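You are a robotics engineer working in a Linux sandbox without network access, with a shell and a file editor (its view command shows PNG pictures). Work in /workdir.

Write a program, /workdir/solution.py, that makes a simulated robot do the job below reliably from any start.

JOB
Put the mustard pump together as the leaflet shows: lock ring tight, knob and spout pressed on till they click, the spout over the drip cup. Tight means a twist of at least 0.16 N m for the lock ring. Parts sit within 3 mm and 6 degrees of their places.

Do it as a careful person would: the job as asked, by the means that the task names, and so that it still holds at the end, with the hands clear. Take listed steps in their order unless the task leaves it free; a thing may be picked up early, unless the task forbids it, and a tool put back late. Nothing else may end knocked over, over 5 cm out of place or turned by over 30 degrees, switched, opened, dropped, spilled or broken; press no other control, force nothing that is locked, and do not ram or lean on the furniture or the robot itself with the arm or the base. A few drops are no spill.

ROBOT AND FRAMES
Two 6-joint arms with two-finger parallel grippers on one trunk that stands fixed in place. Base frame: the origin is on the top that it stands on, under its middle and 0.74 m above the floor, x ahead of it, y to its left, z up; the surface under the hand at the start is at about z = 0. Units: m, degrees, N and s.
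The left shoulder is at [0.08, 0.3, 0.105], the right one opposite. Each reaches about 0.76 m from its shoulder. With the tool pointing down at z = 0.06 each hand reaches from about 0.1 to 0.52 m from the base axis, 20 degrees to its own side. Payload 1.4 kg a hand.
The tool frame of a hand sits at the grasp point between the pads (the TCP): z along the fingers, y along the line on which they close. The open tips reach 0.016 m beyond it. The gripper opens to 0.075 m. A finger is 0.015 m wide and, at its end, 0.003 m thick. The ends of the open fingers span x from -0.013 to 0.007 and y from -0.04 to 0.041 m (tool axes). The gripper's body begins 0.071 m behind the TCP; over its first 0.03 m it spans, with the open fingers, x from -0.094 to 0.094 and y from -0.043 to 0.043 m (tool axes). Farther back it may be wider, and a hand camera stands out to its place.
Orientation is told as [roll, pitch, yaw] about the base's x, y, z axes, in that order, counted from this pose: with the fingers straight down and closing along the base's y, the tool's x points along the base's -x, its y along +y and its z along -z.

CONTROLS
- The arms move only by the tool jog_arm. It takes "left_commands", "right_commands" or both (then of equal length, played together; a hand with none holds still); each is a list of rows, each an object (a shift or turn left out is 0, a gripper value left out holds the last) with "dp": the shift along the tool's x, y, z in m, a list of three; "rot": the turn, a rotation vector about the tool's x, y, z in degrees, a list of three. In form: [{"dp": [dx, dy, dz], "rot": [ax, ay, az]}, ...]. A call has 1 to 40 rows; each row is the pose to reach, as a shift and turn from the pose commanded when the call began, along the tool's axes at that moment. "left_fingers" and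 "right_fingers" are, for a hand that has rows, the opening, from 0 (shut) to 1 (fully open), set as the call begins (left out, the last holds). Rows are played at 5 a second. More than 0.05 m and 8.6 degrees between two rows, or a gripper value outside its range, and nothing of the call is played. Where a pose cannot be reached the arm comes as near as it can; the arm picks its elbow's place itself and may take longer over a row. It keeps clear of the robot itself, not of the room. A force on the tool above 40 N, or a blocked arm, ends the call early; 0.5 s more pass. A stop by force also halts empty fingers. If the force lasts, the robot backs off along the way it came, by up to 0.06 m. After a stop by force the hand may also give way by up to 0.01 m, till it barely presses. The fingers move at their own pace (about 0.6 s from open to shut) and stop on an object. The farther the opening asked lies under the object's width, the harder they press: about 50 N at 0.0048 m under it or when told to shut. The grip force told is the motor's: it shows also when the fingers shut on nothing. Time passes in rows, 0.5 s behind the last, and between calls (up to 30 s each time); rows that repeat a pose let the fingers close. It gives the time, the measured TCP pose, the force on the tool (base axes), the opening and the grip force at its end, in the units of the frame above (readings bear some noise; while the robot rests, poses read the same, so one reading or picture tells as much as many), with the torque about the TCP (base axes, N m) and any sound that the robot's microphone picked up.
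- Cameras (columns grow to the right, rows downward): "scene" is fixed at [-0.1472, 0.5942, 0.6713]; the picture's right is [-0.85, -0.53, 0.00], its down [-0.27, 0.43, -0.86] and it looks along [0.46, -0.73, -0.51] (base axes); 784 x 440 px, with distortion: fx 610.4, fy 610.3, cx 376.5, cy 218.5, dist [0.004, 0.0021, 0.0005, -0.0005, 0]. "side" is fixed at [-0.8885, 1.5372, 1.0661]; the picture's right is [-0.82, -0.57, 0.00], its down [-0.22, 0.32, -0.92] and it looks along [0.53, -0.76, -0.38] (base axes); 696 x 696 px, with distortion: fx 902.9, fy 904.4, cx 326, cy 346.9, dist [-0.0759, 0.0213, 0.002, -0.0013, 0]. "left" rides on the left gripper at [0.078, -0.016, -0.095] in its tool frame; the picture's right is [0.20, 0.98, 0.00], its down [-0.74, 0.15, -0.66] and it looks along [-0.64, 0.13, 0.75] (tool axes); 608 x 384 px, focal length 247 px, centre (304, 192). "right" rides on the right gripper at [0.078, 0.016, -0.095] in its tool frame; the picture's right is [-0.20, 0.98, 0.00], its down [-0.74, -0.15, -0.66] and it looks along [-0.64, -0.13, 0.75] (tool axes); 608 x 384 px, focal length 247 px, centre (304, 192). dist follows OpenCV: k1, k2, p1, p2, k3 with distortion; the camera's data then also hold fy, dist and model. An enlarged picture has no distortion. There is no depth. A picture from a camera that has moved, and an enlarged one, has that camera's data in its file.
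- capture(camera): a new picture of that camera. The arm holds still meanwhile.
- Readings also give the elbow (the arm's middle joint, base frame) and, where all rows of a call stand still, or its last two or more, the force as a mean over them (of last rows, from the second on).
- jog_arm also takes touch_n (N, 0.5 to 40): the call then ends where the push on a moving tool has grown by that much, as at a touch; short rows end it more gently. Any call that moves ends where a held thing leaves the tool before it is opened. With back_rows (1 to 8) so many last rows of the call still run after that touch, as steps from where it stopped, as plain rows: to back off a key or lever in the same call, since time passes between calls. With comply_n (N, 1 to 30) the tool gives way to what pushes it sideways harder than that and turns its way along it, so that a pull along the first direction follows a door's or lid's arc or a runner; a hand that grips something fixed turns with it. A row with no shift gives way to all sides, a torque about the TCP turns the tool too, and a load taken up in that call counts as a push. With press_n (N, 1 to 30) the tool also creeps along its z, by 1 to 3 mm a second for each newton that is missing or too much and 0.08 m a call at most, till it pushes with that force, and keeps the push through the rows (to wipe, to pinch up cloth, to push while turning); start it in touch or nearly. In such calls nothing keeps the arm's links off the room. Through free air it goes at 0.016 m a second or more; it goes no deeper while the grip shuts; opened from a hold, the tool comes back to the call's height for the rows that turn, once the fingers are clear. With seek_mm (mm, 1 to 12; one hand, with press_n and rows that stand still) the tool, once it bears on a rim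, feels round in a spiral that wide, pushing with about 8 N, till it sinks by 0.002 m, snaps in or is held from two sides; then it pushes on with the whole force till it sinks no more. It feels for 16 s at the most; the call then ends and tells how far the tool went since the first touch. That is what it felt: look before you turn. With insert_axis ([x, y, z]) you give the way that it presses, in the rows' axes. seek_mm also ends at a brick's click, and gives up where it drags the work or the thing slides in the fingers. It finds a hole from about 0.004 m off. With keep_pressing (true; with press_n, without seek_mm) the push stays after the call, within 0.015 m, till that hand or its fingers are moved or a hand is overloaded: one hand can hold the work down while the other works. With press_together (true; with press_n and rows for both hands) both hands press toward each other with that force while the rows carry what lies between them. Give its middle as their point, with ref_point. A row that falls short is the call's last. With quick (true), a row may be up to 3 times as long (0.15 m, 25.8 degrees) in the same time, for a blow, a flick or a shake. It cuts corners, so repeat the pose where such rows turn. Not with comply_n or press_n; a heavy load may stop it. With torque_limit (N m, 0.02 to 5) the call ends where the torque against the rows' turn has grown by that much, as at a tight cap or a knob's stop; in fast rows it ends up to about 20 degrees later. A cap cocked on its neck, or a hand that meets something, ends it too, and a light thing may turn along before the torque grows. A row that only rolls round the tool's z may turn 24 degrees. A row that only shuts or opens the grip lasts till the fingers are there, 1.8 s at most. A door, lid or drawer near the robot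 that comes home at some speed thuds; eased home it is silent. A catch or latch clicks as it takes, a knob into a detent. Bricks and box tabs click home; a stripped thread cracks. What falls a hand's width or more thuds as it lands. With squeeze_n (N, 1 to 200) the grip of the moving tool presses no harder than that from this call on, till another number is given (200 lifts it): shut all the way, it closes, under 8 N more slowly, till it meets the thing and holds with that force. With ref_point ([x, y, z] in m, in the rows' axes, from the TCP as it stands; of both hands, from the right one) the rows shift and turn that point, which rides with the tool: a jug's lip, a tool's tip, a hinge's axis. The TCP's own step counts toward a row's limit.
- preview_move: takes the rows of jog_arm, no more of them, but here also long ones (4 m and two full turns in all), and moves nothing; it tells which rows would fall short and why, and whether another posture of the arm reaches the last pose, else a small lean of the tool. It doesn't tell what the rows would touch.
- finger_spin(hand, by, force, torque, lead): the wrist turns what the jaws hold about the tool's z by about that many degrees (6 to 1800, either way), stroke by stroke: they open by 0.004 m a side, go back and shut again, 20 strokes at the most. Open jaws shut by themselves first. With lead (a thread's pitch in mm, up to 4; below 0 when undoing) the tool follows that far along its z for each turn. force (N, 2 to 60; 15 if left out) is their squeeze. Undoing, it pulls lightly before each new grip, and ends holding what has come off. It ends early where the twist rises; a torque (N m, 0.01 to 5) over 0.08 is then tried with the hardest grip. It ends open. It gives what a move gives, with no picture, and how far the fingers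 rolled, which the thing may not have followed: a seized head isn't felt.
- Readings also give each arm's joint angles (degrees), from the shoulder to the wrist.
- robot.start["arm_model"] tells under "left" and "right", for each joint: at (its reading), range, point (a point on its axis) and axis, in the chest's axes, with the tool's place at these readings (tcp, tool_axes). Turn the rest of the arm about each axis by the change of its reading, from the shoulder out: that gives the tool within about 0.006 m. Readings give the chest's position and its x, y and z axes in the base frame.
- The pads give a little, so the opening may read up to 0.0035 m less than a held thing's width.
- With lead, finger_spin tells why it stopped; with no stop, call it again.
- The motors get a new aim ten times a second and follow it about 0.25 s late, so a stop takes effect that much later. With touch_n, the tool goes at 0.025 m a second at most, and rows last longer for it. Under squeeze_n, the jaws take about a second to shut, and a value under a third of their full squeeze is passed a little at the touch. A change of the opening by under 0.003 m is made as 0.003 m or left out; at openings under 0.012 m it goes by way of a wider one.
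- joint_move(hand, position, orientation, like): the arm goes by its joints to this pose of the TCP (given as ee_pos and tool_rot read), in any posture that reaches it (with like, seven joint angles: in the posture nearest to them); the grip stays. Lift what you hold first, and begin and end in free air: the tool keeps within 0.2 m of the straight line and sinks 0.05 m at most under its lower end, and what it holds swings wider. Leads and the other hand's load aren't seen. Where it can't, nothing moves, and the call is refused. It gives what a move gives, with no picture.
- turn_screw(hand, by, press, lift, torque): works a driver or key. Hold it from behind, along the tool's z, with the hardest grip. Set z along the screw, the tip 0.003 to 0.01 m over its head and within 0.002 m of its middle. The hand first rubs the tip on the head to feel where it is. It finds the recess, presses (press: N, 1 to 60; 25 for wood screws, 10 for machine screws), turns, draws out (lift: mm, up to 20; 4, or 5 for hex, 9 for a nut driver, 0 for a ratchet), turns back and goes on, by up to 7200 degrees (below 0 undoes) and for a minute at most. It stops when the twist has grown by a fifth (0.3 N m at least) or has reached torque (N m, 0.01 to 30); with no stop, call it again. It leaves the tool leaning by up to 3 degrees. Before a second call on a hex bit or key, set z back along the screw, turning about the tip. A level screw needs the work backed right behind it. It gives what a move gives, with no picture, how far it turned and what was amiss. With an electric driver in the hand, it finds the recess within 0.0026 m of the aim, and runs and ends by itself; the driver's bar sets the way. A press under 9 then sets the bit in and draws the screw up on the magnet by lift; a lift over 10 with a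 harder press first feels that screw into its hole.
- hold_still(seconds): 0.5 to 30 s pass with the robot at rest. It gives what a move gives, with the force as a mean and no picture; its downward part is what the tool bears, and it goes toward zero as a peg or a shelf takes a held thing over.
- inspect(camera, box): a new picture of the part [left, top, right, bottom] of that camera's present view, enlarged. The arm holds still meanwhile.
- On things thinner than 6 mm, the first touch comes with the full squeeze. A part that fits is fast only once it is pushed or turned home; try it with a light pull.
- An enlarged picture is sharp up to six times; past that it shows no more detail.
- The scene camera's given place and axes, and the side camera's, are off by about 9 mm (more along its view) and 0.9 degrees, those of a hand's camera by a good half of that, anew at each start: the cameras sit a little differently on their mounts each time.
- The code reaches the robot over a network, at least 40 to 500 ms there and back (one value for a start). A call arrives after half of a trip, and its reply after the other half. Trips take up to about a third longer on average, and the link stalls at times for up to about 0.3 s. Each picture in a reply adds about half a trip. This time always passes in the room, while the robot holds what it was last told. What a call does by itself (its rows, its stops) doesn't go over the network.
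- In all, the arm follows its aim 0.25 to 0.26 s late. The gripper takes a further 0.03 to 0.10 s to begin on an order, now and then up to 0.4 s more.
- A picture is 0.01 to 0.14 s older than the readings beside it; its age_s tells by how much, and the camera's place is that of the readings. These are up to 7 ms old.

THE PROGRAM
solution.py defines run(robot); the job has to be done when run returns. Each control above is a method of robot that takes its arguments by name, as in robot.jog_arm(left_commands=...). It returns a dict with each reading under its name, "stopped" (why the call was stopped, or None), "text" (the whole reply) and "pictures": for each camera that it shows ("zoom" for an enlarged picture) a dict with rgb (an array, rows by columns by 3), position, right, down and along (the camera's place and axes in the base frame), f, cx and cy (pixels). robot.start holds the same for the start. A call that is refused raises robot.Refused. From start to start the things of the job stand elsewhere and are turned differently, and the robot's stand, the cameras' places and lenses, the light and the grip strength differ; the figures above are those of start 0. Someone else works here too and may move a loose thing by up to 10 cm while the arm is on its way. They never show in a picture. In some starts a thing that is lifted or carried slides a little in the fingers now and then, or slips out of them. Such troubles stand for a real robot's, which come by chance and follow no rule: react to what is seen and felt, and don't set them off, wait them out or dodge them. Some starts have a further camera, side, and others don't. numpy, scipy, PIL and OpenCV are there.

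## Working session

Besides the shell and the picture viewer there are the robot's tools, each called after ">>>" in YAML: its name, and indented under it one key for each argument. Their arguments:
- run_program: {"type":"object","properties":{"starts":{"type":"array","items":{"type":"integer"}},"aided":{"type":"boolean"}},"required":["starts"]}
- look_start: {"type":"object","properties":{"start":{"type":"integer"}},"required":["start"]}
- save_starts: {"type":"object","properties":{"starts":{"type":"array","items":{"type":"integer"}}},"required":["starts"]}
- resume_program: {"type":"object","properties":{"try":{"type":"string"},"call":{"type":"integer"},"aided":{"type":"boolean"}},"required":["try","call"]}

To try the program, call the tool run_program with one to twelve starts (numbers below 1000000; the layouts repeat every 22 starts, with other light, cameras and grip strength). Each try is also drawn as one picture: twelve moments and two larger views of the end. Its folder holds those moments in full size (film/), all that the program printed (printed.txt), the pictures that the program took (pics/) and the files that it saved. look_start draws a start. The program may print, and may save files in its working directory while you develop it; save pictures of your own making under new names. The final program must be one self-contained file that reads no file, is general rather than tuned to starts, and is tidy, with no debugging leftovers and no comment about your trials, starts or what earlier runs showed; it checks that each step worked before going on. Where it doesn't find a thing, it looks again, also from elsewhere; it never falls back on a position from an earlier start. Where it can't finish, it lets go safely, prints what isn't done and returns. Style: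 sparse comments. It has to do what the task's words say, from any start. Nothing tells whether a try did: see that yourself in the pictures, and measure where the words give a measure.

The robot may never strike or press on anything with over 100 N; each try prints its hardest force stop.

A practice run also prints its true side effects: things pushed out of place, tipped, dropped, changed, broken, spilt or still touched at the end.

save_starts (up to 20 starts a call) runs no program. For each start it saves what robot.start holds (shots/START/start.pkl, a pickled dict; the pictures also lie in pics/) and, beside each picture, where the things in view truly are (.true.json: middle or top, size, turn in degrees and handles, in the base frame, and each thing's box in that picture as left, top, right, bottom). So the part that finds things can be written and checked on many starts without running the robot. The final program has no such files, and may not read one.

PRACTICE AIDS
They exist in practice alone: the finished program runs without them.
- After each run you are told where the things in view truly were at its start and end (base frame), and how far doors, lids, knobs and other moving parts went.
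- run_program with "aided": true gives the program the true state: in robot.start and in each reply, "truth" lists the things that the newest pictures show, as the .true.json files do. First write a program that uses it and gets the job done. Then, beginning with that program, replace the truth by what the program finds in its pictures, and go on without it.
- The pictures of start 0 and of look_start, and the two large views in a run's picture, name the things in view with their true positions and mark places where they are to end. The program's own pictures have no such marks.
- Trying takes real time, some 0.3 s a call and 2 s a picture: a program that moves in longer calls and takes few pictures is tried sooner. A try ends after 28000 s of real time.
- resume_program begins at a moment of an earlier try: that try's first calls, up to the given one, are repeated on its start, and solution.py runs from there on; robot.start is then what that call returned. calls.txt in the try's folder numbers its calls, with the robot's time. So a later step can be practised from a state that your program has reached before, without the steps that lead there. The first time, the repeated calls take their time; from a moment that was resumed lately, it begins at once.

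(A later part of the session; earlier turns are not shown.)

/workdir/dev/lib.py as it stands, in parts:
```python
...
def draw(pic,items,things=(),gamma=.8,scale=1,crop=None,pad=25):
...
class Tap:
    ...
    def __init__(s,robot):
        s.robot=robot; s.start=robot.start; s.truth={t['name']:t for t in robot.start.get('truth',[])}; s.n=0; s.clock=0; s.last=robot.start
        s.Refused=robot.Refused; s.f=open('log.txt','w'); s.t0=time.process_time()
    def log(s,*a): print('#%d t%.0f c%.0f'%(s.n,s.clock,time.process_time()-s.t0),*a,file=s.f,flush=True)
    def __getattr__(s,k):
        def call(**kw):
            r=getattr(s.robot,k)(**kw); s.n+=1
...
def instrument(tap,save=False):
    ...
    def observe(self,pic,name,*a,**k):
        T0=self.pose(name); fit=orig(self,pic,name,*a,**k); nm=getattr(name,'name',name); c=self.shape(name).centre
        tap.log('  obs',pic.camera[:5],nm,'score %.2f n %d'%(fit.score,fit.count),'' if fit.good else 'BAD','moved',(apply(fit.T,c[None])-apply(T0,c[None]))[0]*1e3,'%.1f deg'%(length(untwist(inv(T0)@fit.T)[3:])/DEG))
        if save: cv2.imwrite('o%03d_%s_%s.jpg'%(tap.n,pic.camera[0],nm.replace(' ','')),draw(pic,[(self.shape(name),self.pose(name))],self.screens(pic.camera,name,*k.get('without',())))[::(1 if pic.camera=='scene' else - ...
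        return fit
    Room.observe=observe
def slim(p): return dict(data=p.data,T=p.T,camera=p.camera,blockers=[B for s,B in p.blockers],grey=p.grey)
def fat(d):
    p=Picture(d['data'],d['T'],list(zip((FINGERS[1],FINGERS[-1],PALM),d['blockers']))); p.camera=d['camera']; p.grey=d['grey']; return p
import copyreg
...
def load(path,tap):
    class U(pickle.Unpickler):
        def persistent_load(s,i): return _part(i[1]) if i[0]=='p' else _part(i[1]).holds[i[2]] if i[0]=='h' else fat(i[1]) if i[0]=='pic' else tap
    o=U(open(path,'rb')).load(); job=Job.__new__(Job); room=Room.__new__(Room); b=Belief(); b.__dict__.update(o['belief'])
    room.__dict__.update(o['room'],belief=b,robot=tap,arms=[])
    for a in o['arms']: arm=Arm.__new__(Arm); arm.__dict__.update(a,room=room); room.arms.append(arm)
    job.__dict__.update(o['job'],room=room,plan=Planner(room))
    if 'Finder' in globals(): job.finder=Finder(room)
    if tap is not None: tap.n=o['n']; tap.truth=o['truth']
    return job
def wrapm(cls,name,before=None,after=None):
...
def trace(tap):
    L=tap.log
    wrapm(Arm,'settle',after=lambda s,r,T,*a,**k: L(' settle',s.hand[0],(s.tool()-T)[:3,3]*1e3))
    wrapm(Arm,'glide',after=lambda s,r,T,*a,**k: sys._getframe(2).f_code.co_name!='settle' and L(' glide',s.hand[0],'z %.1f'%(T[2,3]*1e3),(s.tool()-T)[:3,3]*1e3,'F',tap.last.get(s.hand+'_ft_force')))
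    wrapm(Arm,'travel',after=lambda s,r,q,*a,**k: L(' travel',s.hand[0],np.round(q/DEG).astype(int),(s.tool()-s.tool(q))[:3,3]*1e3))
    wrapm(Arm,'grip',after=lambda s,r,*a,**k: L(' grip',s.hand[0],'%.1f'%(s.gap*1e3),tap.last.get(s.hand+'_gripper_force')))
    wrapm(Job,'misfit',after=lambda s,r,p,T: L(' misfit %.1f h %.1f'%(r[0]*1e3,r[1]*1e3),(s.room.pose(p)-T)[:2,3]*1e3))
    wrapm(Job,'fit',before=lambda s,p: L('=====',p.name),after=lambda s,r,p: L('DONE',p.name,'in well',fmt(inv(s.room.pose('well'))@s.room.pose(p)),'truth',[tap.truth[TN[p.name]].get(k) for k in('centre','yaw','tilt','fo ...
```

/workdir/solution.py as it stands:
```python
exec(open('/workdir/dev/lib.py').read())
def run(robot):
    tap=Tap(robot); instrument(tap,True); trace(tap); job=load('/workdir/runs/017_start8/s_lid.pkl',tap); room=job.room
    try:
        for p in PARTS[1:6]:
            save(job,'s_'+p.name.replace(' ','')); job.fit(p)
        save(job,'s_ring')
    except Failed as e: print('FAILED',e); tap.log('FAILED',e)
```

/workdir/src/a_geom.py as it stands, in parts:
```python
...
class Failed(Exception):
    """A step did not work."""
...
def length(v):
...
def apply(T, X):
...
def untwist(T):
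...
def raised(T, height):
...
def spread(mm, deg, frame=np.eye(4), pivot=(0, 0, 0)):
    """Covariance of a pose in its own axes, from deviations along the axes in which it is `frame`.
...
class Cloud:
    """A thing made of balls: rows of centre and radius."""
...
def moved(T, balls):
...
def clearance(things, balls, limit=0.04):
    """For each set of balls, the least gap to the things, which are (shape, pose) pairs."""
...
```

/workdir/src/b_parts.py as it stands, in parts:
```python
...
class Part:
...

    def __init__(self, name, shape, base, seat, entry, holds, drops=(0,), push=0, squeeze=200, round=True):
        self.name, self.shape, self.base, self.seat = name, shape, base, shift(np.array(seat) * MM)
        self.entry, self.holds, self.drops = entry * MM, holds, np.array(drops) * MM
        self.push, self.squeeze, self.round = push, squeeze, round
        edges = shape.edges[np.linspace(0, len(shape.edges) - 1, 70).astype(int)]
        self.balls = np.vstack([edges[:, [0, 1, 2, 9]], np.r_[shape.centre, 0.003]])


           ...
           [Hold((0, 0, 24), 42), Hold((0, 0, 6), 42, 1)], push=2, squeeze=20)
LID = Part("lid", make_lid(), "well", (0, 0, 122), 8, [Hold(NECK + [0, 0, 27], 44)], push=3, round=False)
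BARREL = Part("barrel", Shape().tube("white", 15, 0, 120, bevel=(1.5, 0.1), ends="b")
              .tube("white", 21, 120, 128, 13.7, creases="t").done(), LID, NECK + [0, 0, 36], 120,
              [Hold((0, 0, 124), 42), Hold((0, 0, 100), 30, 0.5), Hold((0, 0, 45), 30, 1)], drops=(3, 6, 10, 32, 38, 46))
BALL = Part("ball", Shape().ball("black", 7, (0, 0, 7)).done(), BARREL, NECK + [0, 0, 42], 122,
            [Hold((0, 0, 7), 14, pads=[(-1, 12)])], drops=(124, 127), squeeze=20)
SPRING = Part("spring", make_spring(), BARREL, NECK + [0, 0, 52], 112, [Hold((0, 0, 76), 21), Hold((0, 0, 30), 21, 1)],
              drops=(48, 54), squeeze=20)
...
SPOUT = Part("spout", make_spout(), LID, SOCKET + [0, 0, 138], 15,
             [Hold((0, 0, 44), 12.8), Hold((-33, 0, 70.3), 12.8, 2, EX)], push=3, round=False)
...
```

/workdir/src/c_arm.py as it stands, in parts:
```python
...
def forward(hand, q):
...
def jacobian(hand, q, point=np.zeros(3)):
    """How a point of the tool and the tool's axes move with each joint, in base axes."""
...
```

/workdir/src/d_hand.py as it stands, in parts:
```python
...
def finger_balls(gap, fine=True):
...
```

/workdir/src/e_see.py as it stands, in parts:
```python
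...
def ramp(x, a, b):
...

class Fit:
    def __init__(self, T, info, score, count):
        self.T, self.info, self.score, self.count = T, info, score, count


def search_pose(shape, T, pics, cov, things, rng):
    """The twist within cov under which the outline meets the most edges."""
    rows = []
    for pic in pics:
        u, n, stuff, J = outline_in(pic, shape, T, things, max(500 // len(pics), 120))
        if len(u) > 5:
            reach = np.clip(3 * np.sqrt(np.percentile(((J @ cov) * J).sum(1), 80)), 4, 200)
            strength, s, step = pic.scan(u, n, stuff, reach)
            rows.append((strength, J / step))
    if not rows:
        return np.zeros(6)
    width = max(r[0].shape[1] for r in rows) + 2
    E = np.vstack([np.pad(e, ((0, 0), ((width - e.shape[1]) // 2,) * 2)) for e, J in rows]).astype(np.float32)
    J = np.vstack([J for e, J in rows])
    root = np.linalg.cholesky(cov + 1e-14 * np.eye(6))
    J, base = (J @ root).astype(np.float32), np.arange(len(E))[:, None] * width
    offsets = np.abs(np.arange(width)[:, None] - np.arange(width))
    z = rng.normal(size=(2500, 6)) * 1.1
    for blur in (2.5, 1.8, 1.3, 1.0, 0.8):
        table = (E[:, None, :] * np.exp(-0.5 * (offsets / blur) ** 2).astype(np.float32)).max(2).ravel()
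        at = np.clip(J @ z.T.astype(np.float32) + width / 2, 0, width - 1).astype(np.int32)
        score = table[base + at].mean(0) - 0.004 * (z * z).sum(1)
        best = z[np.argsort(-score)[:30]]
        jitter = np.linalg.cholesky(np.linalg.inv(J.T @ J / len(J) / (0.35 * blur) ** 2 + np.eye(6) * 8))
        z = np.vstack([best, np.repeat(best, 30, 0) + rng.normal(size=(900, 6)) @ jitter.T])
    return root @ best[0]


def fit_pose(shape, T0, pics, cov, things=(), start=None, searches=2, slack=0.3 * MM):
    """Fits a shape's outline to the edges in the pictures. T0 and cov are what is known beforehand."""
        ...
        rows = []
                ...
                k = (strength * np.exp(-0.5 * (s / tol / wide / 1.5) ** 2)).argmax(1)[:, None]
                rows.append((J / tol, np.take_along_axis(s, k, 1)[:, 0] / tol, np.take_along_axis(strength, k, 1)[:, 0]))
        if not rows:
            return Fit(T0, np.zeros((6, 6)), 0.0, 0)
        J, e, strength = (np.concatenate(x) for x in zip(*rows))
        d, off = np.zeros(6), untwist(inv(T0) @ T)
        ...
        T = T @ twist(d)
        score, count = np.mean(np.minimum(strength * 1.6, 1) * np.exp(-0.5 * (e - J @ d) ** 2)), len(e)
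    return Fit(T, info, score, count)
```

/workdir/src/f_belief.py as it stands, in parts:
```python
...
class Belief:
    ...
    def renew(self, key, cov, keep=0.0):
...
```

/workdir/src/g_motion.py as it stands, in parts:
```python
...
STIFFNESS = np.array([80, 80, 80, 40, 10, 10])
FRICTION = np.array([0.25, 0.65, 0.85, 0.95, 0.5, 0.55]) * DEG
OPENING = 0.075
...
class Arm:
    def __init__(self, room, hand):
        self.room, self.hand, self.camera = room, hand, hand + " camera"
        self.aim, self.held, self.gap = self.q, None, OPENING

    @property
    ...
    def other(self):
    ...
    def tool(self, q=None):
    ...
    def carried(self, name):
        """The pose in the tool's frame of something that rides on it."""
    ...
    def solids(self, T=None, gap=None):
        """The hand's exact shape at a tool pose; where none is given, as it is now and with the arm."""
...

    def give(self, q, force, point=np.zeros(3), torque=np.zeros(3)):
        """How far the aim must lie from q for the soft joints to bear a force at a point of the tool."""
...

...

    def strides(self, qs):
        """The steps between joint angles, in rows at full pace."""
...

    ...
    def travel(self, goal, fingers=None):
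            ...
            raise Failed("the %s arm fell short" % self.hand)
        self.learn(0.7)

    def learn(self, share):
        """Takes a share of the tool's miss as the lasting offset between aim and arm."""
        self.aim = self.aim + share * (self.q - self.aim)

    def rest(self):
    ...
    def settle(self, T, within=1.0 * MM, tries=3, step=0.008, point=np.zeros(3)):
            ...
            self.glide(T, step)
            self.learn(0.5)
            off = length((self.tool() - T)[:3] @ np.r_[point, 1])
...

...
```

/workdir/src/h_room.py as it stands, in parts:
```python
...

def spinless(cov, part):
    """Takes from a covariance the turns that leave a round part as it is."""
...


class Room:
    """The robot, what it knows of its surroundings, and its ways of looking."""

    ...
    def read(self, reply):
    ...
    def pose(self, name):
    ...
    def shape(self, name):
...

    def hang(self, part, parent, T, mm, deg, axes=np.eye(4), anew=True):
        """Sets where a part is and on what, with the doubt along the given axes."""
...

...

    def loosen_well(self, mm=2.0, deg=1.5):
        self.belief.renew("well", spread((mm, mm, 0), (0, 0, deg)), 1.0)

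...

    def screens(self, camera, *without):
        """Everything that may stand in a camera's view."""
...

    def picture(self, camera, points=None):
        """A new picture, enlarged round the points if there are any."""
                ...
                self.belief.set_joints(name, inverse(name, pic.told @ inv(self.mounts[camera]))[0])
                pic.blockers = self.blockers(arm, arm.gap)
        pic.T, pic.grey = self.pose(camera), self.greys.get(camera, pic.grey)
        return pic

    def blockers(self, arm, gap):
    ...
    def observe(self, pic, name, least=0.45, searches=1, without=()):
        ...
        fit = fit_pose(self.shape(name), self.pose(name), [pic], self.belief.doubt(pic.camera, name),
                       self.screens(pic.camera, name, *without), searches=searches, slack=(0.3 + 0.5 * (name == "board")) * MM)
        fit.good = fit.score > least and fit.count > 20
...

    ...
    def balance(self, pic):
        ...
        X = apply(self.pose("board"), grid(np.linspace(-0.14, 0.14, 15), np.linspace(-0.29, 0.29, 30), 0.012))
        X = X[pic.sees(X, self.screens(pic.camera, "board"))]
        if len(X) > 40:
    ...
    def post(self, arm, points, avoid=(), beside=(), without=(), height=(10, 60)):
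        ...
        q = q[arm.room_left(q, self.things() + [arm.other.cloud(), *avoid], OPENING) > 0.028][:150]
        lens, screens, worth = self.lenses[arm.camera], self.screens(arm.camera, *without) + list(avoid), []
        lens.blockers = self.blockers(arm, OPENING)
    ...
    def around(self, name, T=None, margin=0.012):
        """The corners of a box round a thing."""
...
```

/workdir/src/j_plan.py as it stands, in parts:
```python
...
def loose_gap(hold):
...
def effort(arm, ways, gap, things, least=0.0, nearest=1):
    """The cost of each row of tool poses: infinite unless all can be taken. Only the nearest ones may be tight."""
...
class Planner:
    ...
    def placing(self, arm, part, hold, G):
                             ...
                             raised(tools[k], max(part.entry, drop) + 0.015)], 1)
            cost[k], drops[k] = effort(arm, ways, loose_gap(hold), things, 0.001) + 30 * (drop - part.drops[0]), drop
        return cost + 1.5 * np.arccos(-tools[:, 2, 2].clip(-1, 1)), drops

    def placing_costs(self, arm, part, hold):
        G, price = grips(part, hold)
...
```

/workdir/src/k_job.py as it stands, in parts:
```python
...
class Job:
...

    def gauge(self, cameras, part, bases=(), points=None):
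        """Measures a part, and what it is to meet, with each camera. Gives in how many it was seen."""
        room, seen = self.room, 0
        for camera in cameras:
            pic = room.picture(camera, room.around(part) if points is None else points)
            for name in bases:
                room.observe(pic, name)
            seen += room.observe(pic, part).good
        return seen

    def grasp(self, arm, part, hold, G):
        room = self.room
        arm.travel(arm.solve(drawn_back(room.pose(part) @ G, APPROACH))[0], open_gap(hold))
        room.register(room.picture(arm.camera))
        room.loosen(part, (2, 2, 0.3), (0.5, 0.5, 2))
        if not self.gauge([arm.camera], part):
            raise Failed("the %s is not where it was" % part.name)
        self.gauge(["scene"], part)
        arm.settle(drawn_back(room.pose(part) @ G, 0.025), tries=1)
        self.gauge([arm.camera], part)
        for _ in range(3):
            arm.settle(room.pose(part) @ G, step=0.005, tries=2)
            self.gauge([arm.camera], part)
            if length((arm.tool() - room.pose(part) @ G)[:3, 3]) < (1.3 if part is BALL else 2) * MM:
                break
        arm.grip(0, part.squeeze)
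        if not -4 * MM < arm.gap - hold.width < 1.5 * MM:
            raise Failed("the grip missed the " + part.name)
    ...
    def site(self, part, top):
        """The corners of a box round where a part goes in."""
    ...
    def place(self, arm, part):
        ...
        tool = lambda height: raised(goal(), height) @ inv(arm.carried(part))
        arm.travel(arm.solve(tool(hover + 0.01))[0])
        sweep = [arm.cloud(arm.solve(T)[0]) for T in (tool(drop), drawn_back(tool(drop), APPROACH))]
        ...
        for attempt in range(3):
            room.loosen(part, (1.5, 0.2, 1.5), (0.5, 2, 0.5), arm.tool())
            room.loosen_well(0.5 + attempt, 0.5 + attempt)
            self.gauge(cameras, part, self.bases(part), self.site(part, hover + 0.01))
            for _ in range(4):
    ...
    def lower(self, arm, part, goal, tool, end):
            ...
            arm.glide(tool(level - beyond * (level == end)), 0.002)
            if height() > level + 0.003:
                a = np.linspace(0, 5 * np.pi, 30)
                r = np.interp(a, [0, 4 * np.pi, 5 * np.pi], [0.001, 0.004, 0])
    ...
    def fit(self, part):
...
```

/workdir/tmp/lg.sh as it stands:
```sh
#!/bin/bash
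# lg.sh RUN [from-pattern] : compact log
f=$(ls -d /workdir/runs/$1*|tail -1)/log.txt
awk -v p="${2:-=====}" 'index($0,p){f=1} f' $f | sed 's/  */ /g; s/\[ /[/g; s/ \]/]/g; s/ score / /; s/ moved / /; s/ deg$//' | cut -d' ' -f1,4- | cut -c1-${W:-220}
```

```bash
cd /workdir; tmp/lg.sh 019 | grep -v "obs.*well 0.[5-9]" | head -120 | cut -c1-100
```

```text
#62 ===== lid
#63 travel l [-40 -25 85 60 90 0] [1.03 -2.05 0.64]
#64 travel r [59 55 53 69 135 -94] [1.15 -1.38 7.27]
#65 obs right board 0.81 n 104 [-1.75 0.47 -0.07] 0.3
#66 obs right lid 0.57 n 271 [-2.03 0.95 -0.19] 0.4
#67 obs scene lid 0.63 n 303 [0.38 -0.27 -0.51] 0.3
#68 settle r [-1.16 1.23 2.03]
#69 obs right lid 0.53 n 281 [1.31 -2.16 0.04] 0.3
#71 settle r [0.57 0.86 3.2]
#72 obs right lid 0.48 n 239 [-0.03 -0.41 -0.26] 0.2
#74 settle r [-0.12 0.18 -2.15]
#75 obs right lid 0.53 n 250 [0.09 -0.39 0.11] 0.1
#77 settle r [-1.21 -1.09 -2.63]
#78 obs right lid 0.51 n 258 [0. -0.28 -0.08] 0.1
#79 grip r 42.9 53.2
#80 glide r z 86.9 [-3.42 -3.27 -20.99] F [0.1, -0.9, -3.5]
#81 obs right lid 0.55 n 261 [0.01 0.52 0.09] 0.6
#84 travel r [-10 3 106 64 46 104] [-1.52 -3.9 -11.61]
#85 travel l [41 30 54 61 52 -61] [-0.68 0.86 3.67]
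#86 obs right well 0.00 n 0 BAD [0. 0. 0.] 0.0
#86 obs right lid 0.57 n 262 [-0.06 0.16 -0.23] 0.3
#87 obs left lid 0.77 n 305 [0.39 0.38 0.75] 1.0
#88 obs scene lid 0.92 n 23 [0.12 0.07 0.09] 0.2
#91 settle r [0.89 -0.08 -2.39]
#92 obs right well 0.00 n 0 BAD [0. 0. 0.] 0.0
#92 obs right lid 0.53 n 262 [-0.03 -0.03 -0.07] 0.3
#93 obs left lid 0.73 n 307 [-0.11 0.18 -0.09] 0.2
#93 misfit 1.6 h 11.4 [1.21 -0.77]
#96 settle r [-1.46 0.62 -1.79]
#97 obs right well 0.00 n 0 BAD [0. 0. 0.] 0.0
#97 obs right lid 0.57 n 262 [-0.04 -0.04 -0.04] 0.2
#98 obs left lid 0.71 n 307 [-0.1 0.11 -0.1] 0.1
#98 misfit 1.5 h 12.7 [-1.45 -0.1]
#101 settle r [0.97 -0.44 0.32]
#102 obs right well 0.00 n 0 BAD [0. 0. 0.] 0.0
#102 obs right lid 0.56 n 262 [-0.02 -0.03 -0.02] 0.1
#103 obs left lid 0.70 n 307 [0.01 0.08 0.26] 0.1
#103 misfit 1.5 h 14.5 [1.22 -0.61]
#106 settle r [-0.32 0.09 1.73]
#107 obs right well 0.00 n 0 BAD [0. 0. 0.] 0.0
#107 obs right lid 0.55 n 262 [-0.02 -0.01 -0.03] 0.1
#108 obs left lid 0.72 n 305 [0.11 0.13 0.5] 0.1
#108 misfit 0.7 h 16.0 [-0.05 -0.53]
#108 misfit 0.7 h 16.0 [-0.05 -0.53]
#109 glide r z 160.2 [-0.36 0.27 5.08] F [-0.9, 1.8, -1.9]
#109 misfit 0.5 h 0.8 [0.14 0.38]
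#111 grip r 54.7 0.1
#112 glide r z 202.2 [-0.9 1.84 7.74] F [-3.0, 2.6, -2.7]
#113 obs right lid 0.62 n 297 [1.29 -0.7 -0.52] 1.4
#114 obs left lid 0.79 n 334 [0.03 -0.15 0.48] 0.2
#115 obs scene lid 0.96 n 36 [-0.2 0.08 -0.49] 0.2
#115 DONE lid in well [0.3 -0.2 121.4] yaw 0.1 lean 0.4 truth [[0.376, -0.206, 0.151], -89.0, 0, [0.
#115 SAVED s_barrel
#115 ===== barrel
#116 travel r [47 -33 126 44 84 -3] [2.46 1.36 9.48]
#117 obs right board 0.76 n 171 [-0.25 2.08 0.04] 0.3
#118 obs right barrel 0.96 n 210 [-0.71 -1.4 0.64] 0.3
#119 obs scene barrel 0.73 n 285 [-0.11 0.48 -0.09] 0.2
#120 settle r [1.61 -0.9 1.5]
#121 obs right barrel 0.95 n 226 [-0.98 1.01 0.69] 0.3
#123 settle r [0.41 0.41 -0.16]
#124 obs right barrel 0.66 n 210 [-0.07 0.31 0.34] 0.1
#125 grip r 40.3 54.4
#126 glide r z 183.8 [-0.66 -0.98 -2.85] F [1.9, -0.7, -1.3]
#127 obs right barrel 0.76 n 176 [0.49 0.48 1.74] 0.7
#128 travel r [17 -6 76 65 94 6] [-2.63 2.21 -0.92]
#129 travel l [43 18 64 49 59 -46] [1.99 -1.43 -7.65]
#130 obs right well 0.00 n 0 BAD [0. 0. 0.] 0.0
#130 obs right lid 0.99 n 13 BAD [0.93 -1.08 0.63] 0.3
#130 obs right barrel 0.70 n 177 [1.36 0.15 -0.55] 0.5
#131 obs left well 0.00 n 0 BAD [0. 0. 0.] 0.0
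#131 obs left lid 0.72 n 335 [0.14 -0.85 1.18] 0.3
#131 obs left barrel 0.42 n 186 BAD [-2.18 -0.34 -0.07] 0.9
#132 obs scene lid 0.92 n 59 [-0.14 0.18 -0.13] 0.2
#132 obs scene barrel 0.00 n 0 BAD [0. 0. 0.] 0.0
#135 settle r [0.4 1.75 7.58]
#136 obs right well 0.00 n 0 BAD [0. 0. 0.] 0.0
#136 obs right lid 0.00 n 0 BAD [0. 0. 0.] 0.0
#136 obs right barrel 0.47 n 178 [-0.15 -0.06 0.] 0.1
#137 obs left well 0.00 n 0 BAD [0. 0. 0.] 0.0
#137 obs left lid 0.74 n 330 [0.1 -0.23 -0.09] 0.1
#137 obs left barrel 0.44 n 189 BAD [-2.56 -0.12 -0.54] 0.2
#137 misfit 4.5 h 134.0 [2.8 3.46]
#140 settle r [4.46 1.64 6.89]
#141 obs right well 0.00 n 0 BAD [0. 0. 0.] 0.0
#141 obs right lid 0.00 n 0 BAD [0. 0. 0.] 0.0
#141 obs right barrel 0.40 n 175 BAD [-0.99 -0.09 -0.04] 0.1
#142 obs left well 0.00 n 0 BAD [0. 0. 0.] 0.0
#142 obs left lid 0.74 n 329 [0.09 -0.12 -0.07] 0.1
#142 obs left barrel 0.45 n 193 [-4.7 -0.38 -2.24] 2.4
#142 misfit 3.2 h 130.9 [1.74 2.62]
#145 settle r [1.76 1.08 5.08]
#146 obs right well 0.00 n 0 BAD [0. 0. 0.] 0.0
#146 obs right lid 0.00 n 0 BAD [0. 0. 0.] 0.0
#146 obs right barrel 0.54 n 143 [-0.52 -0.03 0.01] 0.1
#147 obs left well 0.00 n 0 BAD [0. 0. 0.] 0.0
#147 obs left lid 0.74 n 328 [0.09 -0.03 -0.06] 0.0
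#147 obs left barrel 0.45 n 188 BAD [-1.31 -0.09 -1.03] 0.8
#147 misfit 5.2 h 131.4 [4.38 2.75]
#150 settle r [2.82 1.44 5.34]
#151 obs right well 0.00 n 0 BAD [0. 0. 0.] 0.0
#151 obs right lid 0.00 n 0 BAD [0. 0. 0.] 0.0
#151 obs right barrel 0.53 n 144 [-0.39 -0.02 0.05] 0.1
#152 obs left well 0.00 n 0 BAD [0. 0. 0.] 0.0
#152 obs left lid 0.74 n 331 [0.07 -0.03 -0.01] 0.0
#152 obs left barrel 0.44 n 189 BAD [-1.58 -0.13 -1.33] 1.0
#152 misfit 6.0 h 131.5 [5.37 2.49]
#152 misfit 6.0 h 131.5 [5.37 2.49]
#153 glide r z 287.9 [3.1 -0.07 15.17] F [-2.9, -0.4, 9.3]
#153 misfit 11.0 h 131.3 [10.72 2.18]
#153 misfit 11.0 h 131.3 [10.72 2.18]
#154 misfit 15.3 h 131.7 [15.05 1.64]
#155 glide r z 303.4 [11.13 1.78 1.28] F [-0.8, -0.1, 2.1]
#156 obs right well 0.00 n 0 BAD [0. 0. 0.] 0.0
#156 obs right lid 0.00 n 0 BAD [0. 0. 0.] 0.0
#156 obs right barrel 0.60 n 175 [-1.52 -0.22 1.42] 1.1
#157 obs left well 0.00 n 0 BAD [0. 0. 0.] 0.0
#157 obs left lid 0.76 n 332 [0.12 0.13 0.01] 0.0
#157 obs left barrel 0.42 n 189 BAD [-3.52 -0.52 -2.42] 3.5
#158 obs scene lid 0.89 n 60 [-0.05 0.1 0.02] 0.1
```

```bash
cd /workdir; tmp/lg.sh 019 '#200' | grep -v "obs" | cut -c1-100; cd runs/019_start8; python3 ../../tmp/mont.py ../../tmp/m.jpg 3 0.9 o130_r_barrel.jpg o131_l_barrel.jpg o137_l_barrel.jpg o151_r_barrel.jpg o152_l_barrel.jpg o157_l_barrel.jpg
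```

```text
#200 misfit 11.1 h 119.5 [-10.71 -2.76]
#203 settle r [-5.45 -1.11 -5.69]
#205 misfit 9.8 h 119.9 [-9.52 -2.17]
#208 settle r [-4.12 -0.8 -4.79]
#210 misfit 7.1 h 120.9 [-6.87 -1.54]
#210 misfit 7.1 h 120.9 [-6.87 -1.54]
#211 glide r z 280.8 [6.49 0.36 7.92] F [-1.2, -0.9, 1.3]
#211 misfit 10.7 h 113.3 [10.56 0.84]
#211 misfit 10.7 h 113.3 [10.56 0.84]
#212 misfit 13.3 h 112.9 [12.97 2.35]
#213 glide r z 306.9 [14.3 3.03 16.68] F [-0.4, -0.8, -1.1]
#213 FAILED the barrel does not go in
```

View /workdir/tmp/m.jpg

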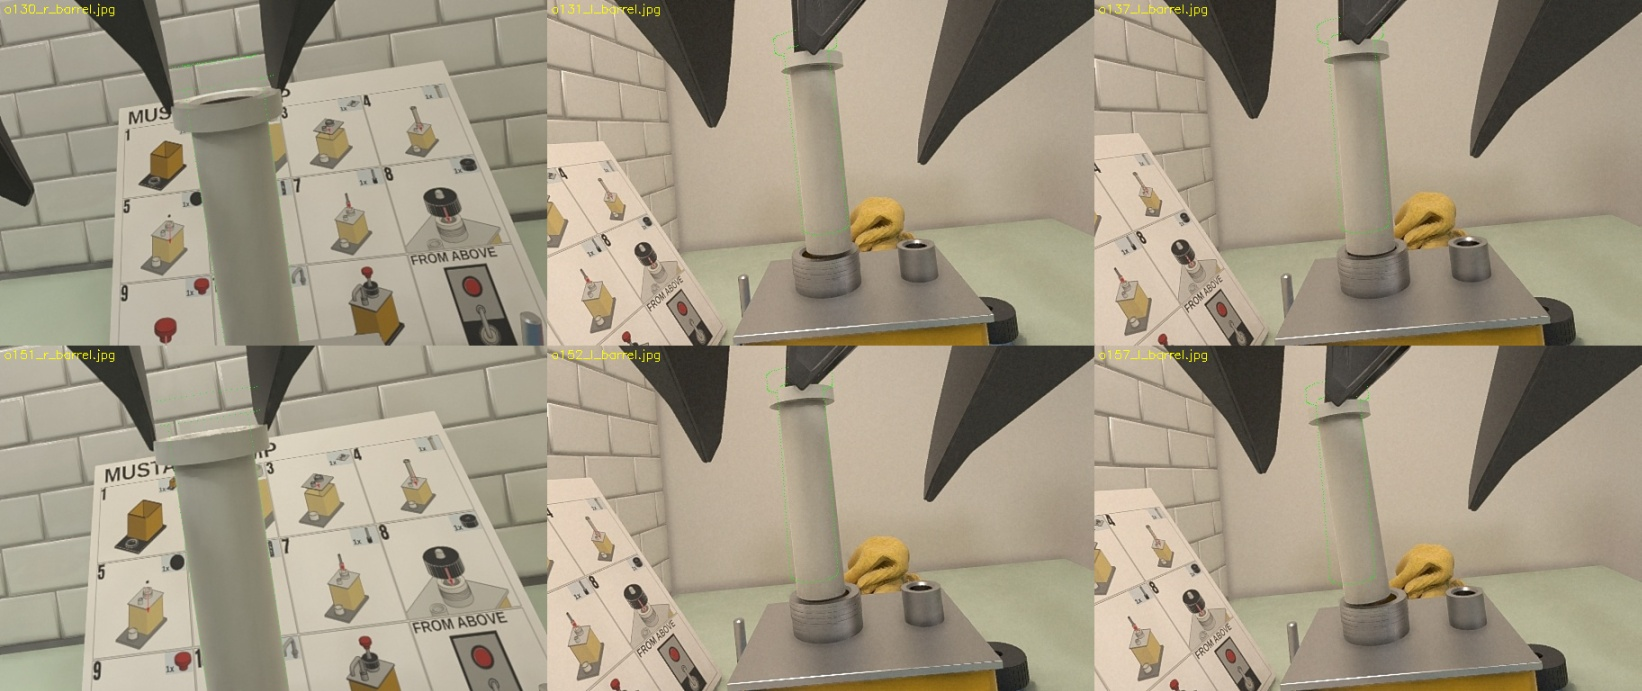

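```bash
cd /workdir; python3 - <<'E'
s=open('src/g_motion.py').read()
s=s.replace('''        self.aim, self.held, self.gap = self.q, None, OPENING
''','''        self.aim, self.held, self.hold, self.gap = self.q, None, None, OPENING
        self.bend, self.lead, self.friction = np.zeros(6), np.zeros(6), FRICTION
''')
i=s.index('    def give('); j=s.index('    def strides(')
s=s[:i]+'''    def give(self, q, push):
        """How far the soft joints yield to the load's weight and to a push down through it."""
        if self.held is None:
            return np.zeros(6)
        point = apply(self.carried(self.held), self.held.shape.centre[None] * [[1, 1, 1], [0, 0, 1]])
        forces = self.held.weight, -push
        return sum(jacobian(self.hand, q, p)[2] * f for p, f in zip(point, forces)) / STIFFNESS

    def play(self, aims, push=0, **options):
        """Plays rows of joint angles, ending with a push in N. Gives the last reply."""
        if "fingers" in options:
            options[self.hand + "_fingers"] = float(np.clip(options.pop("fingers") / OPENING, 0, 1))
        bend, at = self.give(aims[-1], push), self.aim + self.bend
        share = ramp(np.arange(1, len(aims) + 1), 0, max(len(aims) - 3, 1))[:, None]
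        way = np.vstack([at, aims + self.bend + share * (bend - self.bend)])
        pieces = (self.strides(way) * 0.73).astype(int) + 1
        rows = np.vstack([np.linspace(a, b, n + 1)[1:] for a, b, n in zip(way, way[1:], pieces)])
        for chunk in np.array_split(rows, (len(rows) + 39) // 40):
            steps, at = untwist(inv(forward(self.hand, at)) @ forward(self.hand, chunk)), chunk[-1]
            options[self.hand + "_commands"] = [{"dp": s[:3].tolist(), "rot": (s[3:] / DEG).tolist()} for s in steps]
            reply = self.room.read(self.room.robot.jog_arm(**options))
            if reply["stopped"]:
                self.aim, self.bend = self.q, np.zeros(6)
                raise Failed("the %s arm was stopped: %s" % (self.hand, reply["stopped"]))
        self.aim, self.bend = aims[-1], bend
        return reply

    def follow(self, qs, dwell=2, **options):
        """Plays a way with each joint led by its friction, and comes to rest at its end."""
        qs, at, self.lead, leads = np.vstack([qs, [qs[-1]] * dwell]), self.q, np.zeros(6), []
        for q in np.vstack([qs[1:], qs[-1]]):
            moving = np.abs(q - at) > 0.1 * DEG
            self.lead, at = np.where(moving, np.sign(q - at), self.lead), np.where(moving, q, at)
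            leads.append(self.lead * self.friction)
        return self.play(np.vstack([qs + leads, qs[-1]]), **options)

'''+s[j:]
s=s.replace('''        """Takes a share of the tool's miss as the lasting offset between aim and arm."""
        self.aim = self.aim + share * (self.q - self.aim)
''','''        """Puts the last move's miss down partly to a lasting offset and partly to friction."""
        miss = self.q - self.aim
        self.aim = self.aim + share * miss
        self.friction = np.clip(0.95 * self.friction + 0.05 * FRICTION - 0.3 * self.lead * miss.clip(-FRICTION, FRICTION),
                                0.7 * FRICTION, 1.7 * FRICTION)
''')
s=s.replace('self.learn(0.7)','self.learn(0.6)').replace('self.learn(0.5)','self.learn(0.4)')
open('src/g_motion.py','w').write(s)

s=open('src/h_room.py').read()
i=s.index('    def screens('); j=s.index('    def picture(')
s=s[:i]+'''    def screens(self, *without):
        return self.solids(*without) + FIXTURES[1:]

'''+s[j:]
s=s.replace('''                pic.blockers = self.blockers(arm, arm.gap)
        pic.T, pic.grey = self.pose(camera), self.greys.get(camera, pic.grey)
''','''                pic.blockers = self.blockers(arm, arm.gap)
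        pic.T, pic.grey = self.pose(camera), self.greys.get(camera, pic.grey)
        pic.blockers += [(s, inv(pic.T) @ T) for arm in self.arms if arm.camera != camera for s, T in arm.solids()]
''')
s=s.replace('self.screens(pic.camera, name, *without)','self.screens(name, *without)').replace('self.screens(pic.camera, "board")','self.screens("board")')
s=s.replace('self.screens(arm.camera, *without) + list(avoid)','self.screens(*without) + arm.other.solids() + list(avoid)')
open('src/h_room.py','w').write(s)

s=open('src/e_see.py').read()
s=s.replace('''class Fit:''','''def rarity(n):
    """Weights that let the few edges at a long thing's ends count as much as its sides."""
    w = 1 / (((n @ (n.T @ n)) * n).sum(1) / len(n) + 0.1)
    return w / w.mean()


class Fit:''')
s=s.replace('rows.append((strength, J / step))','rows.append((strength * rarity(n)[:, None], J / step))')
s=s.replace('''np.take_along_axis(strength, k, 1)[:, 0]))''','''np.take_along_axis(strength, k, 1)[:, 0],
                             rarity(n)))''')
s=s.replace('J, e, strength = (np','J, e, strength, rare = (np').replace('np.mean(np.minimum(strength * 1.6, 1) *','np.mean(rare * np.minimum(strength * 1.6, 1) *')
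open('src/e_see.py','w').write(s)

s=open('src/k_job.py').read()
i=s.index('    def gauge('); j=s.index('    def grasp(')
s=s[:i]+'''    def gauge(self, cameras, part, bases=(), points=None):
        """Measures a part, and what it is to meet, with each camera. Gives in how many it was seen."""
        room = self.room
        pics = [room.picture(camera, room.around(part) if points is None else points) for camera in cameras]
        for pic in pics:
            for name in bases:
                room.observe(pic, name)
        for arm in room.arms:
            if arm.held is part:
                self.catch_slip(arm, pics)
        return sum(room.observe(pic, part).good for pic in pics)

    def catch_slip(self, arm, pics):
        """Looks whether the held part has slid or turned between the pads."""
        room, part = self.room, arm.held
        for pic in pics:
            pic.T = room.pose(pic.camera)
        T, screens = room.pose(part), room.screens(part)
        doubts = [doubt_of(part, T, (mm, 0.7, mm), (0.7, deg, 0.7), arm.tool(), arm.hold.frame[:3, 3])
                  for mm, deg in ((1, 1), (7, 5))]
        same, slid = (fit_pose(part.shape, T, pics, cov, screens, slack=0.7 * MM) for cov in doubts)
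        if slid.score > same.score + 0.04:
            room.hang(part, arm.hand, slid.T, (2, 0.5, 2), (0.7, 2, 0.7), arm.tool())
        else:
            room.loosen(part, (0.4, 0.1, 0.4), (0.1, 0.5, 0.1), arm.tool())

'''+s[j:]
s=s.replace('''            room.loosen(part, (1.5, 0.2, 1.5), (0.5, 2, 0.5), arm.tool())
''','')
s=s.replace("hover + 0.01))[0])","hover + 0.02))[0])").replace("self.site(part, hover + 0.01))","self.site(part, hover + 0.02))")
open('src/k_job.py','w').write(s)

s=open('src/h_room.py').read()
i=s.index('def spinless('); j=s.index('class Room:')
s=s[:i]+'''def doubt_of(part, T, mm, deg, axes=np.eye(4), pivot=None):
    """A covariance for a part at T, less the turns that leave a round part as it is."""
    cov, A = spread(mm, deg, inv(axes) @ T, part.shape.centre if pivot is None else pivot), np.eye(6)
    for k in () if part in (LID, SPRING, SPOUT) else (3, 4, 5) if part is BALL else (5,):
        A[:, k] = np.r_[np.cross(np.eye(3)[k - 3], part.shape.centre), 0, 0, 0]
    return A @ cov @ A.T + 1e-10 * np.eye(6)


'''+s[j:]
i=s.index('    def hang('); j=s.index('    def loosen_well(')
s=s[:i]+'''    def hang(self, part, parent, T, mm, deg, axes=np.eye(4)):
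        """Sets where a part is and on what, with the doubt along the given axes."""
        self.belief.put(part, parent, T, doubt_of(part, T, mm, deg, axes))

    def loosen(self, part, mm, deg, axes=np.eye(4)):
        self.belief.renew(part, doubt_of(part, self.pose(part), mm, deg, axes), 1.0)

'''+s[j:]
open('src/h_room.py','w').write(s)

s=open('src/b_parts.py').read()
s=s.replace('push=0, squeeze=200, round=True):','push=0, squeeze=200, weight=0.2,\n                 round=True):').replace('self.push, self.squeeze, self.round = push, squeeze, round','self.push, self.squeeze, self.weight, self.round = push, squeeze, weight, round')
s=s.replace('push=3, round=False)\nBARREL','push=3, weight=2.4, round=False)\nBARREL')
open('src/b_parts.py','w').write(s)

s=open('dev/lib.py').read()
i=s.index("        tap.log('  obs'"); j=s.index("        return fit\n")
s=s[:i]+'''        d=(apply(fit.T,c[None])-apply(T0,c[None]))[0]*1e3
        if fit.count: tap.obs.append('%s:%s %.2f%s/%d %.1f'%(pic.camera[0],nm[-5:],fit.score,'' if fit.good else '!',fit.count,length(d)))
        if save and fit.count and (nm not in('well','board') or save>1): cv2.imwrite('o%03d_%s_%s.jpg'%(tap.n,pic.camera[0],nm.replace(' ','')),draw(pic,[(self.shape(name),self.pose(name))],self.screens(name,*k.get('without',())))[::(1 if pic.camera=='scene' else -1),::(1 if pic.camera=='scene' else -1)])
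'''+s[j:]
s=s.replace("    def log(s,*a): print(","    def log(s,*a):\n        if s.obs: o=s.obs; s.obs=[]; s.log(' obs',' | '.join(o))\n        print(").replace("s.Refused=robot.Refused;","s.obs=[]; s.Refused=robot.Refused;")
s=s.replace('''def slim(p): return dict(data=p.data,T=p.T,camera=p.camera,blockers=[B for s,B in p.blockers],grey=p.grey)''','''def slim(p): return dict(data=p.data,T=p.T,camera=p.camera,blockers=[('c',np.c_[s.c,s.r],B) if isinstance(s,Cloud) else ('s',[FINGERS[1],FINGERS[-1],PALM].index(s),B) for s,B in p.blockers],grey=p.grey)''')
s=s.replace('''list(zip((FINGERS[1],FINGERS[-1],PALM),d['blockers'])))''','''[(Cloud(b[1]) if b[0]=='c' else (FINGERS[1],FINGERS[-1],PALM)[b[1]],b[2]) for b in d['blockers'] if isinstance(b,tuple)])''')
s=s.replace("arm.__dict__.update(a,room=room)","arm.__dict__.update(dict(bend=np.zeros(6),lead=np.zeros(6),friction=FRICTION),**a); arm.room=room")
s=s.replace("    wrapm(Job,'misfit'","    wrapm(Room,'hang',before=lambda s,p,par,T,*a,**k: sys._getframe(2).f_code.co_name=='catch_slip' and L(' SLIP',(T-s.pose(p))[:3,3]*1e3))\n    wrapm(Job,'misfit'")
open('dev/lib.py','w').write(s)
E
cat > tmp/f.py <<'E'
exec(open('/workdir/dev/lib.py').read())
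for q,e in (([59,55,53,69,135,-94],-21),([-10,3,106,64,46,104],-11.6)):
    J=jacobian('right',np.array(q)*DEG)[:3]; C=J@np.diag(1/STIFFNESS)@J.T; print(C[:,2]*1e3,e/C[2,2]/1e3)
E
python3 tmp/f.py; sed -i "s#017_start8/s_lid#019_start8/s_barrel#; s/PARTS\[1:6\]/PARTS[2:6]/" solution.py
```

```text
[ 1.45 -0.08  5.94] -3.5352639529438714
[0.44 1.25 4.21] -2.7538289034722316
```

>>> resume_program:
  try: "019_start8"
  call: 115
  aided: true

```text
start 8: the program ran to its end; ended at 432 s after 90 calls; force stops 0; side effects: pump barrel is still touched; picture: runs/020_start8/film.png
truly, at the start (base frame, m): drip cup middle [0.5, -0.253, 0.028], turned 50.0 degrees; pump lid middle [0.474, 0.06, 0.029], turned 174.0 degrees; pump barrel middle [0.244, -0.065, 0.076], turned -144.0 degrees; valve ball middle [0.29, -0.32, 0.03], turned 90.0 degrees; pump spring middle [0.39, -0.08, 0.057], turned -90.0 degrees; pump plunger middle [0.506, -0.386, 0.052], turned 144.0 degrees; lock ring middle [0.24, -0.385, 0.024], turned 164.0 degrees; pump knob middle [0.467, -0.467, 0.028], turned -142.0 degrees; pump spout middle [0.361, -0.442, 0.021], turned -105.0 degrees; red napkin middle [0.481, 0.276, 0.018], its own corners [[0.499, 0.269, 0.008], [0.533, 0.195, 0.01], [0.459, 0.161, 0.001], [0.379, 0.378, 0.001]], 33% lying open; blue peg tin middle [0.27, 0.34, 0.015], turned -90.0 degrees; clothes peg middle [0.26, 0.245, 0.006], turned -90.0 degrees; mustard well middle [0.34, -0.207, 0.077], turned -89.0 degrees; blue drying board middle [0.375, -0.205, 0.019], turned -90.0 degrees; green fry carton middle [0.37, 0.54, 0.012], turned -90.0 degrees; yellow t-shirt middle [0.341, -0.682, 0.032], its own corners (two of the hem, then the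 upper outer ends) [[0.345, -0.761, 0.001], [0.337, -0.689, 0.001], [0.439, -0.633, 0.001], [0.264, -0.737, 0.001]], the middle of its top edge [0.363, -0.598, 0.005], 21% lying open
truly, at the end (base frame, m): drip cup middle [0.271, -0.208, 0.04], turned -13.0 degrees; pump lid middle [0.375, -0.205, 0.151], turned -89.0 degrees; pump barrel middle [0.391, -0.204, 0.244], turned -176.0 degrees; valve ball middle [0.29, -0.32, 0.03], turned 90.0 degrees; pump spring middle [0.39, -0.08, 0.057], turned -90.0 degrees; pump plunger middle [0.506, -0.386, 0.052], turned 144.0 degrees; lock ring middle [0.24, -0.385, 0.024], turned 164.0 degrees; pump knob middle [0.467, -0.467, 0.028], turned -142.0 degrees; pump spout middle [0.361, -0.442, 0.021], turned -105.0 degrees; mustard well middle [0.34, -0.207, 0.077], turned -89.0 degrees; blue drying board middle [0.375, -0.205, 0.019], turned -90.0 degrees; pump leaflet middle [0.649, -0.239, 0.133], turned -90.0 degrees; clothes peg middle [0.26, 0.245, 0.006], turned -90.0 degrees; red napkin middle [0.481, 0.276, 0.018], its own corners [[0.499, 0.269, 0.008], [0.533, 0.195, 0.01], [0.459, 0.161, 0.001], [0.379, 0.378, 0.001]], 33% lying open
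truly, parts that move: pizza box lid flap turns from 90 (shut) to 0 (open) degrees: 0 at the start, 0 to 0 on the way, 0 at the end
FAILED the barrel does not go in
```

```bash
cd /workdir; tmp/lg.sh 020 | head -42; cd runs/020_start8; ls o*barrel.jpg | tr '\n' ' '
```

```text
#115 ===== barrel
#116 travel r [47 -33 126 44 84 -3] [1.76 0.56 9.56]
#120 obs r:board 0.76/176 2.1 | r:well 0.76/31 0.8 | r:arrel 0.96/210 1.8 | s:arrel 0.74/285 0.7
#120 settle r [1.65 -0.71 2.09]
#123 obs r:arrel 0.94/225 1.4
#123 settle r [0.14 0.12 1.28]
#125 obs r:arrel 0.72/210 0.9
#125 grip r 40.2 53.6
#126 glide r z 185.2 [-0.09 0.7 -1.03] F [-0.9, -1.4, -3.2]
#128 obs r:arrel 0.80/175 1.1
#128 travel r [13 -5 73 67 85 -3] [-0.92 1.69 1.12]
#129 travel l [43 18 64 49 59 -46] [2.09 -1.33 -7.47]
#134 obs l:lid 0.78/337 1.5 | s:well 0.73/25 0.1 | s:lid 0.91/52 0.2 | r:arrel 0.86/175 0.2 | l:arrel 0.52/181 1.5
#134 settle r [-0.13 0.3 0.05]
#136 obs r:lid 0.94!/16 1.7 | l:lid 0.80/316 0.2 | r:arrel 0.78/176 0.4 | l:arrel 0.60/185 1.5
#136 misfit 1.1 h 126.8 [-0.36 -0.99]
#138 settle r [0.24 0.21 0.27]
#140 obs r:lid 0.93!/17 2.2 | l:lid 0.80/315 0.0 | r:arrel 0.80/176 0.3 | l:arrel 0.66/185 1.0
#140 misfit 1.1 h 126.1 [0.13 -1.05]
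#141 settle r [0.01 -0.23 0.43]
#143 obs r:lid 0.68!/19 2.0 | l:lid 0.80/317 0.1 | r:arrel 0.81/176 0.3 | l:arrel 0.65/186 0.3
#143 misfit 1.0 h 126.1 [0.06 -0.87]
#143 misfit 1.0 h 126.1 [0.06 -0.87]
#144 glide r z 285.8 [-0.48 -0.5 6.53] F [-1.2, -0.3, 0.3]
#144 misfit 2.1 h 116.8 [2.05 0.21]
#144 misfit 2.1 h 116.8 [2.05 0.21]
#145 misfit 1.2 h 110.2 [1.09 0.25]
#146 glide r z 269.8 [0.86 -0.1 -1.05] F [-0.2, 1.2, -0.7]
#146 misfit 0.5 h 93.0 [0.2 0.14]
#147 glide r z 253.8 [0.33 0.76 0.88] F [2.1, -0.3, 2.3]
#147 misfit 1.0 h 79.0 [0.14 0.94]
#148 glide r z 237.8 [0.61 0.68 -0.17] F [2.1, -0.4, 0.5]
#148 misfit 1.0 h 61.9 [0.38 0.91]
#149 glide r z 221.8 [0.77 1.06 1.39] F [3.4, -0.1, 3.0]
#149 misfit 1.4 h 47.5 [0.51 1.33]
#150 glide r z 205.8 [1.03 0.93 -0.23] F [0.7, -0.5, -0.3]
#150 misfit 1.3 h 29.9 [0.86 0.93]
#151 glide r z 189.8 [1.17 0.66 1.97] F [0.8, 0.1, 0.8]
#151 misfit 1.7 h 16.1 [1.41 0.82]
#152 glide r z 178.6 [2.16 1.59 5.22] F [0.6, -0.6, 2.6]
#152 misfit 4.5 h 8.3 [3.93 2.12]
#152 misfit 4.5 h 8.3 [3.93 2.12]
o118_r_barrel.jpg o119_s_barrel.jpg o121_r_barrel.jpg o124_r_barrel.jpg o127_r_barrel.jpg o132_l_barrel.jpg o132_r_barrel.jpg o136_l_barrel.jpg o136_r_barrel.jpg o140_l_barrel.jpg o140_r_barrel.jpg o143_l_barrel.jpg o143_r_barrel.jpg o157_l_barrel.jpg o157_r_barrel.jpg o161_l_barrel.jpg o161_r_barrel.jpg o166_l_barrel.jpg o166_r_barrel.jpg o169_l_barrel.jpg o169_r_barrel.jpg o183_l_barrel.jpg o183_r_barrel.jpg o188_l_barrel.jpg o188_r_barrel.jpg o192_l_barrel.jpg o192_r_barrel.jpg 
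```

```bash
cd /workdir; python3 - <<'E'
s=open('src/j_plan.py').read()
s=s.replace('''            cost[k], drops[k] = effort(arm, ways, loose_gap(hold), things, 0.001) + 30 * (drop - part.drops[0]), drop
''','''            cost[k], drops[k] = effort(arm, ways, loose_gap(hold), things, 0.001) + 30 * (drop - part.drops[0]), drop
            k = k[np.isfinite(cost[k])]
            cost[k[clearance(things, moved(raised(tools[k], drop), finger_balls(hold.width)), 0.002) < 0.001]] = np.inf
''')
open('src/j_plan.py','w').write(s)
s=open('src/b_parts.py').read()
s=s.replace('drops=(3, 6, 10, 32, 38, 46)','drops=(4, 8, 12, 32, 38, 46)').replace('weight=2.4','weight=3.0')
open('src/b_parts.py','w').write(s)
s=open('src/k_job.py').read()
s=s.replace('''            if height() > level + 0.003:
''','''            if height() > level + 0.003 and not (end and height() < end + 0.006):
''')
open('src/k_job.py','w').write(s)
E
```

```text
(no output)
```

>>> resume_program:
  try: "019_start8"
  call: 115
  aided: true

```text
start 8: the program ran to its end; ended at 423 s after 131 calls; force stops 0; side effects: pump spring is still touched; picture: runs/021_start8/film.png
truly, at the start (base frame, m): drip cup middle [0.5, -0.253, 0.028], turned 50.0 degrees; pump lid middle [0.474, 0.06, 0.029], turned 174.0 degrees; pump barrel middle [0.244, -0.065, 0.076], turned -144.0 degrees; valve ball middle [0.29, -0.32, 0.03], turned 90.0 degrees; pump spring middle [0.39, -0.08, 0.057], turned -90.0 degrees; pump plunger middle [0.506, -0.386, 0.052], turned 144.0 degrees; lock ring middle [0.24, -0.385, 0.024], turned 164.0 degrees; pump knob middle [0.467, -0.467, 0.028], turned -142.0 degrees; pump spout middle [0.361, -0.442, 0.021], turned -105.0 degrees; red napkin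 middle [0.481, 0.276, 0.018], its own corners [[0.499, 0.269, 0.008], [0.533, 0.195, 0.01], [0.459, 0.161, 0.001], [0.379, 0.378, 0.001]], 33% lying open; blue peg tin middle [0.27, 0.34, 0.015], turned -90.0 degrees; clothes peg middle [0.26, 0.245, 0.006], turned -90.0 degrees; mustard well middle [0.34, -0.207, 0.077], turned -89.0 degrees; blue drying board middle [0.375, -0.205, 0.019], turned -90.0 degrees; green fry carton middle [0.37, 0.54, 0.012], turned -90.0 degrees; yellow t-shirt middle [0.341, -0.682, 0.032], its own corners (two of the hem, then the upper outer ends) [[0.345, -0.761, 0.001], [0.337, -0.689, 0.001], [0.439, -0.633, 0.001], [0.264, -0.737, 0.001]], the middle of its top edge [0.363, -0.598, 0.005], 21% lying open
truly, at the end (base frame, m): drip cup middle [0.271, -0.208, 0.04], turned -13.0 degrees; pump lid middle [0.375, -0.206, 0.151], turned -89.0 degrees; pump barrel middle [0.392, -0.206, 0.112], turned 176.0 degrees; valve ball middle [0.392, -0.206, 0.061], turned 124.0 degrees; pump spring middle [0.387, -0.207, 0.221], turned -96.0 degrees; pump plunger middle [0.506, -0.386, 0.052], turned 144.0 degrees; lock ring middle [0.24, -0.385, 0.024], turned 164.0 degrees; pump knob middle [0.467, -0.467, 0.028], turned -142.0 degrees; pump spout middle [0.361, -0.442, 0.021], turned -105.0 degrees; mustard well middle [0.34, -0.207, 0.077], turned -89.0 degrees; blue drying board middle [0.375, -0.205, 0.019], turned -90.0 degrees; pump leaflet middle [0.649, -0.239, 0.133], turned -90.0 degrees
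truly, parts that move: pizza box lid flap turns from 90 (shut) to 0 (open) degrees: 0 at the start, 0 to 0 on the way, 0 at the end
FAILED the right arm was stopped: stopped in row 4 (right hand): the arm was blocked; the commanded pose is now the measured one
```

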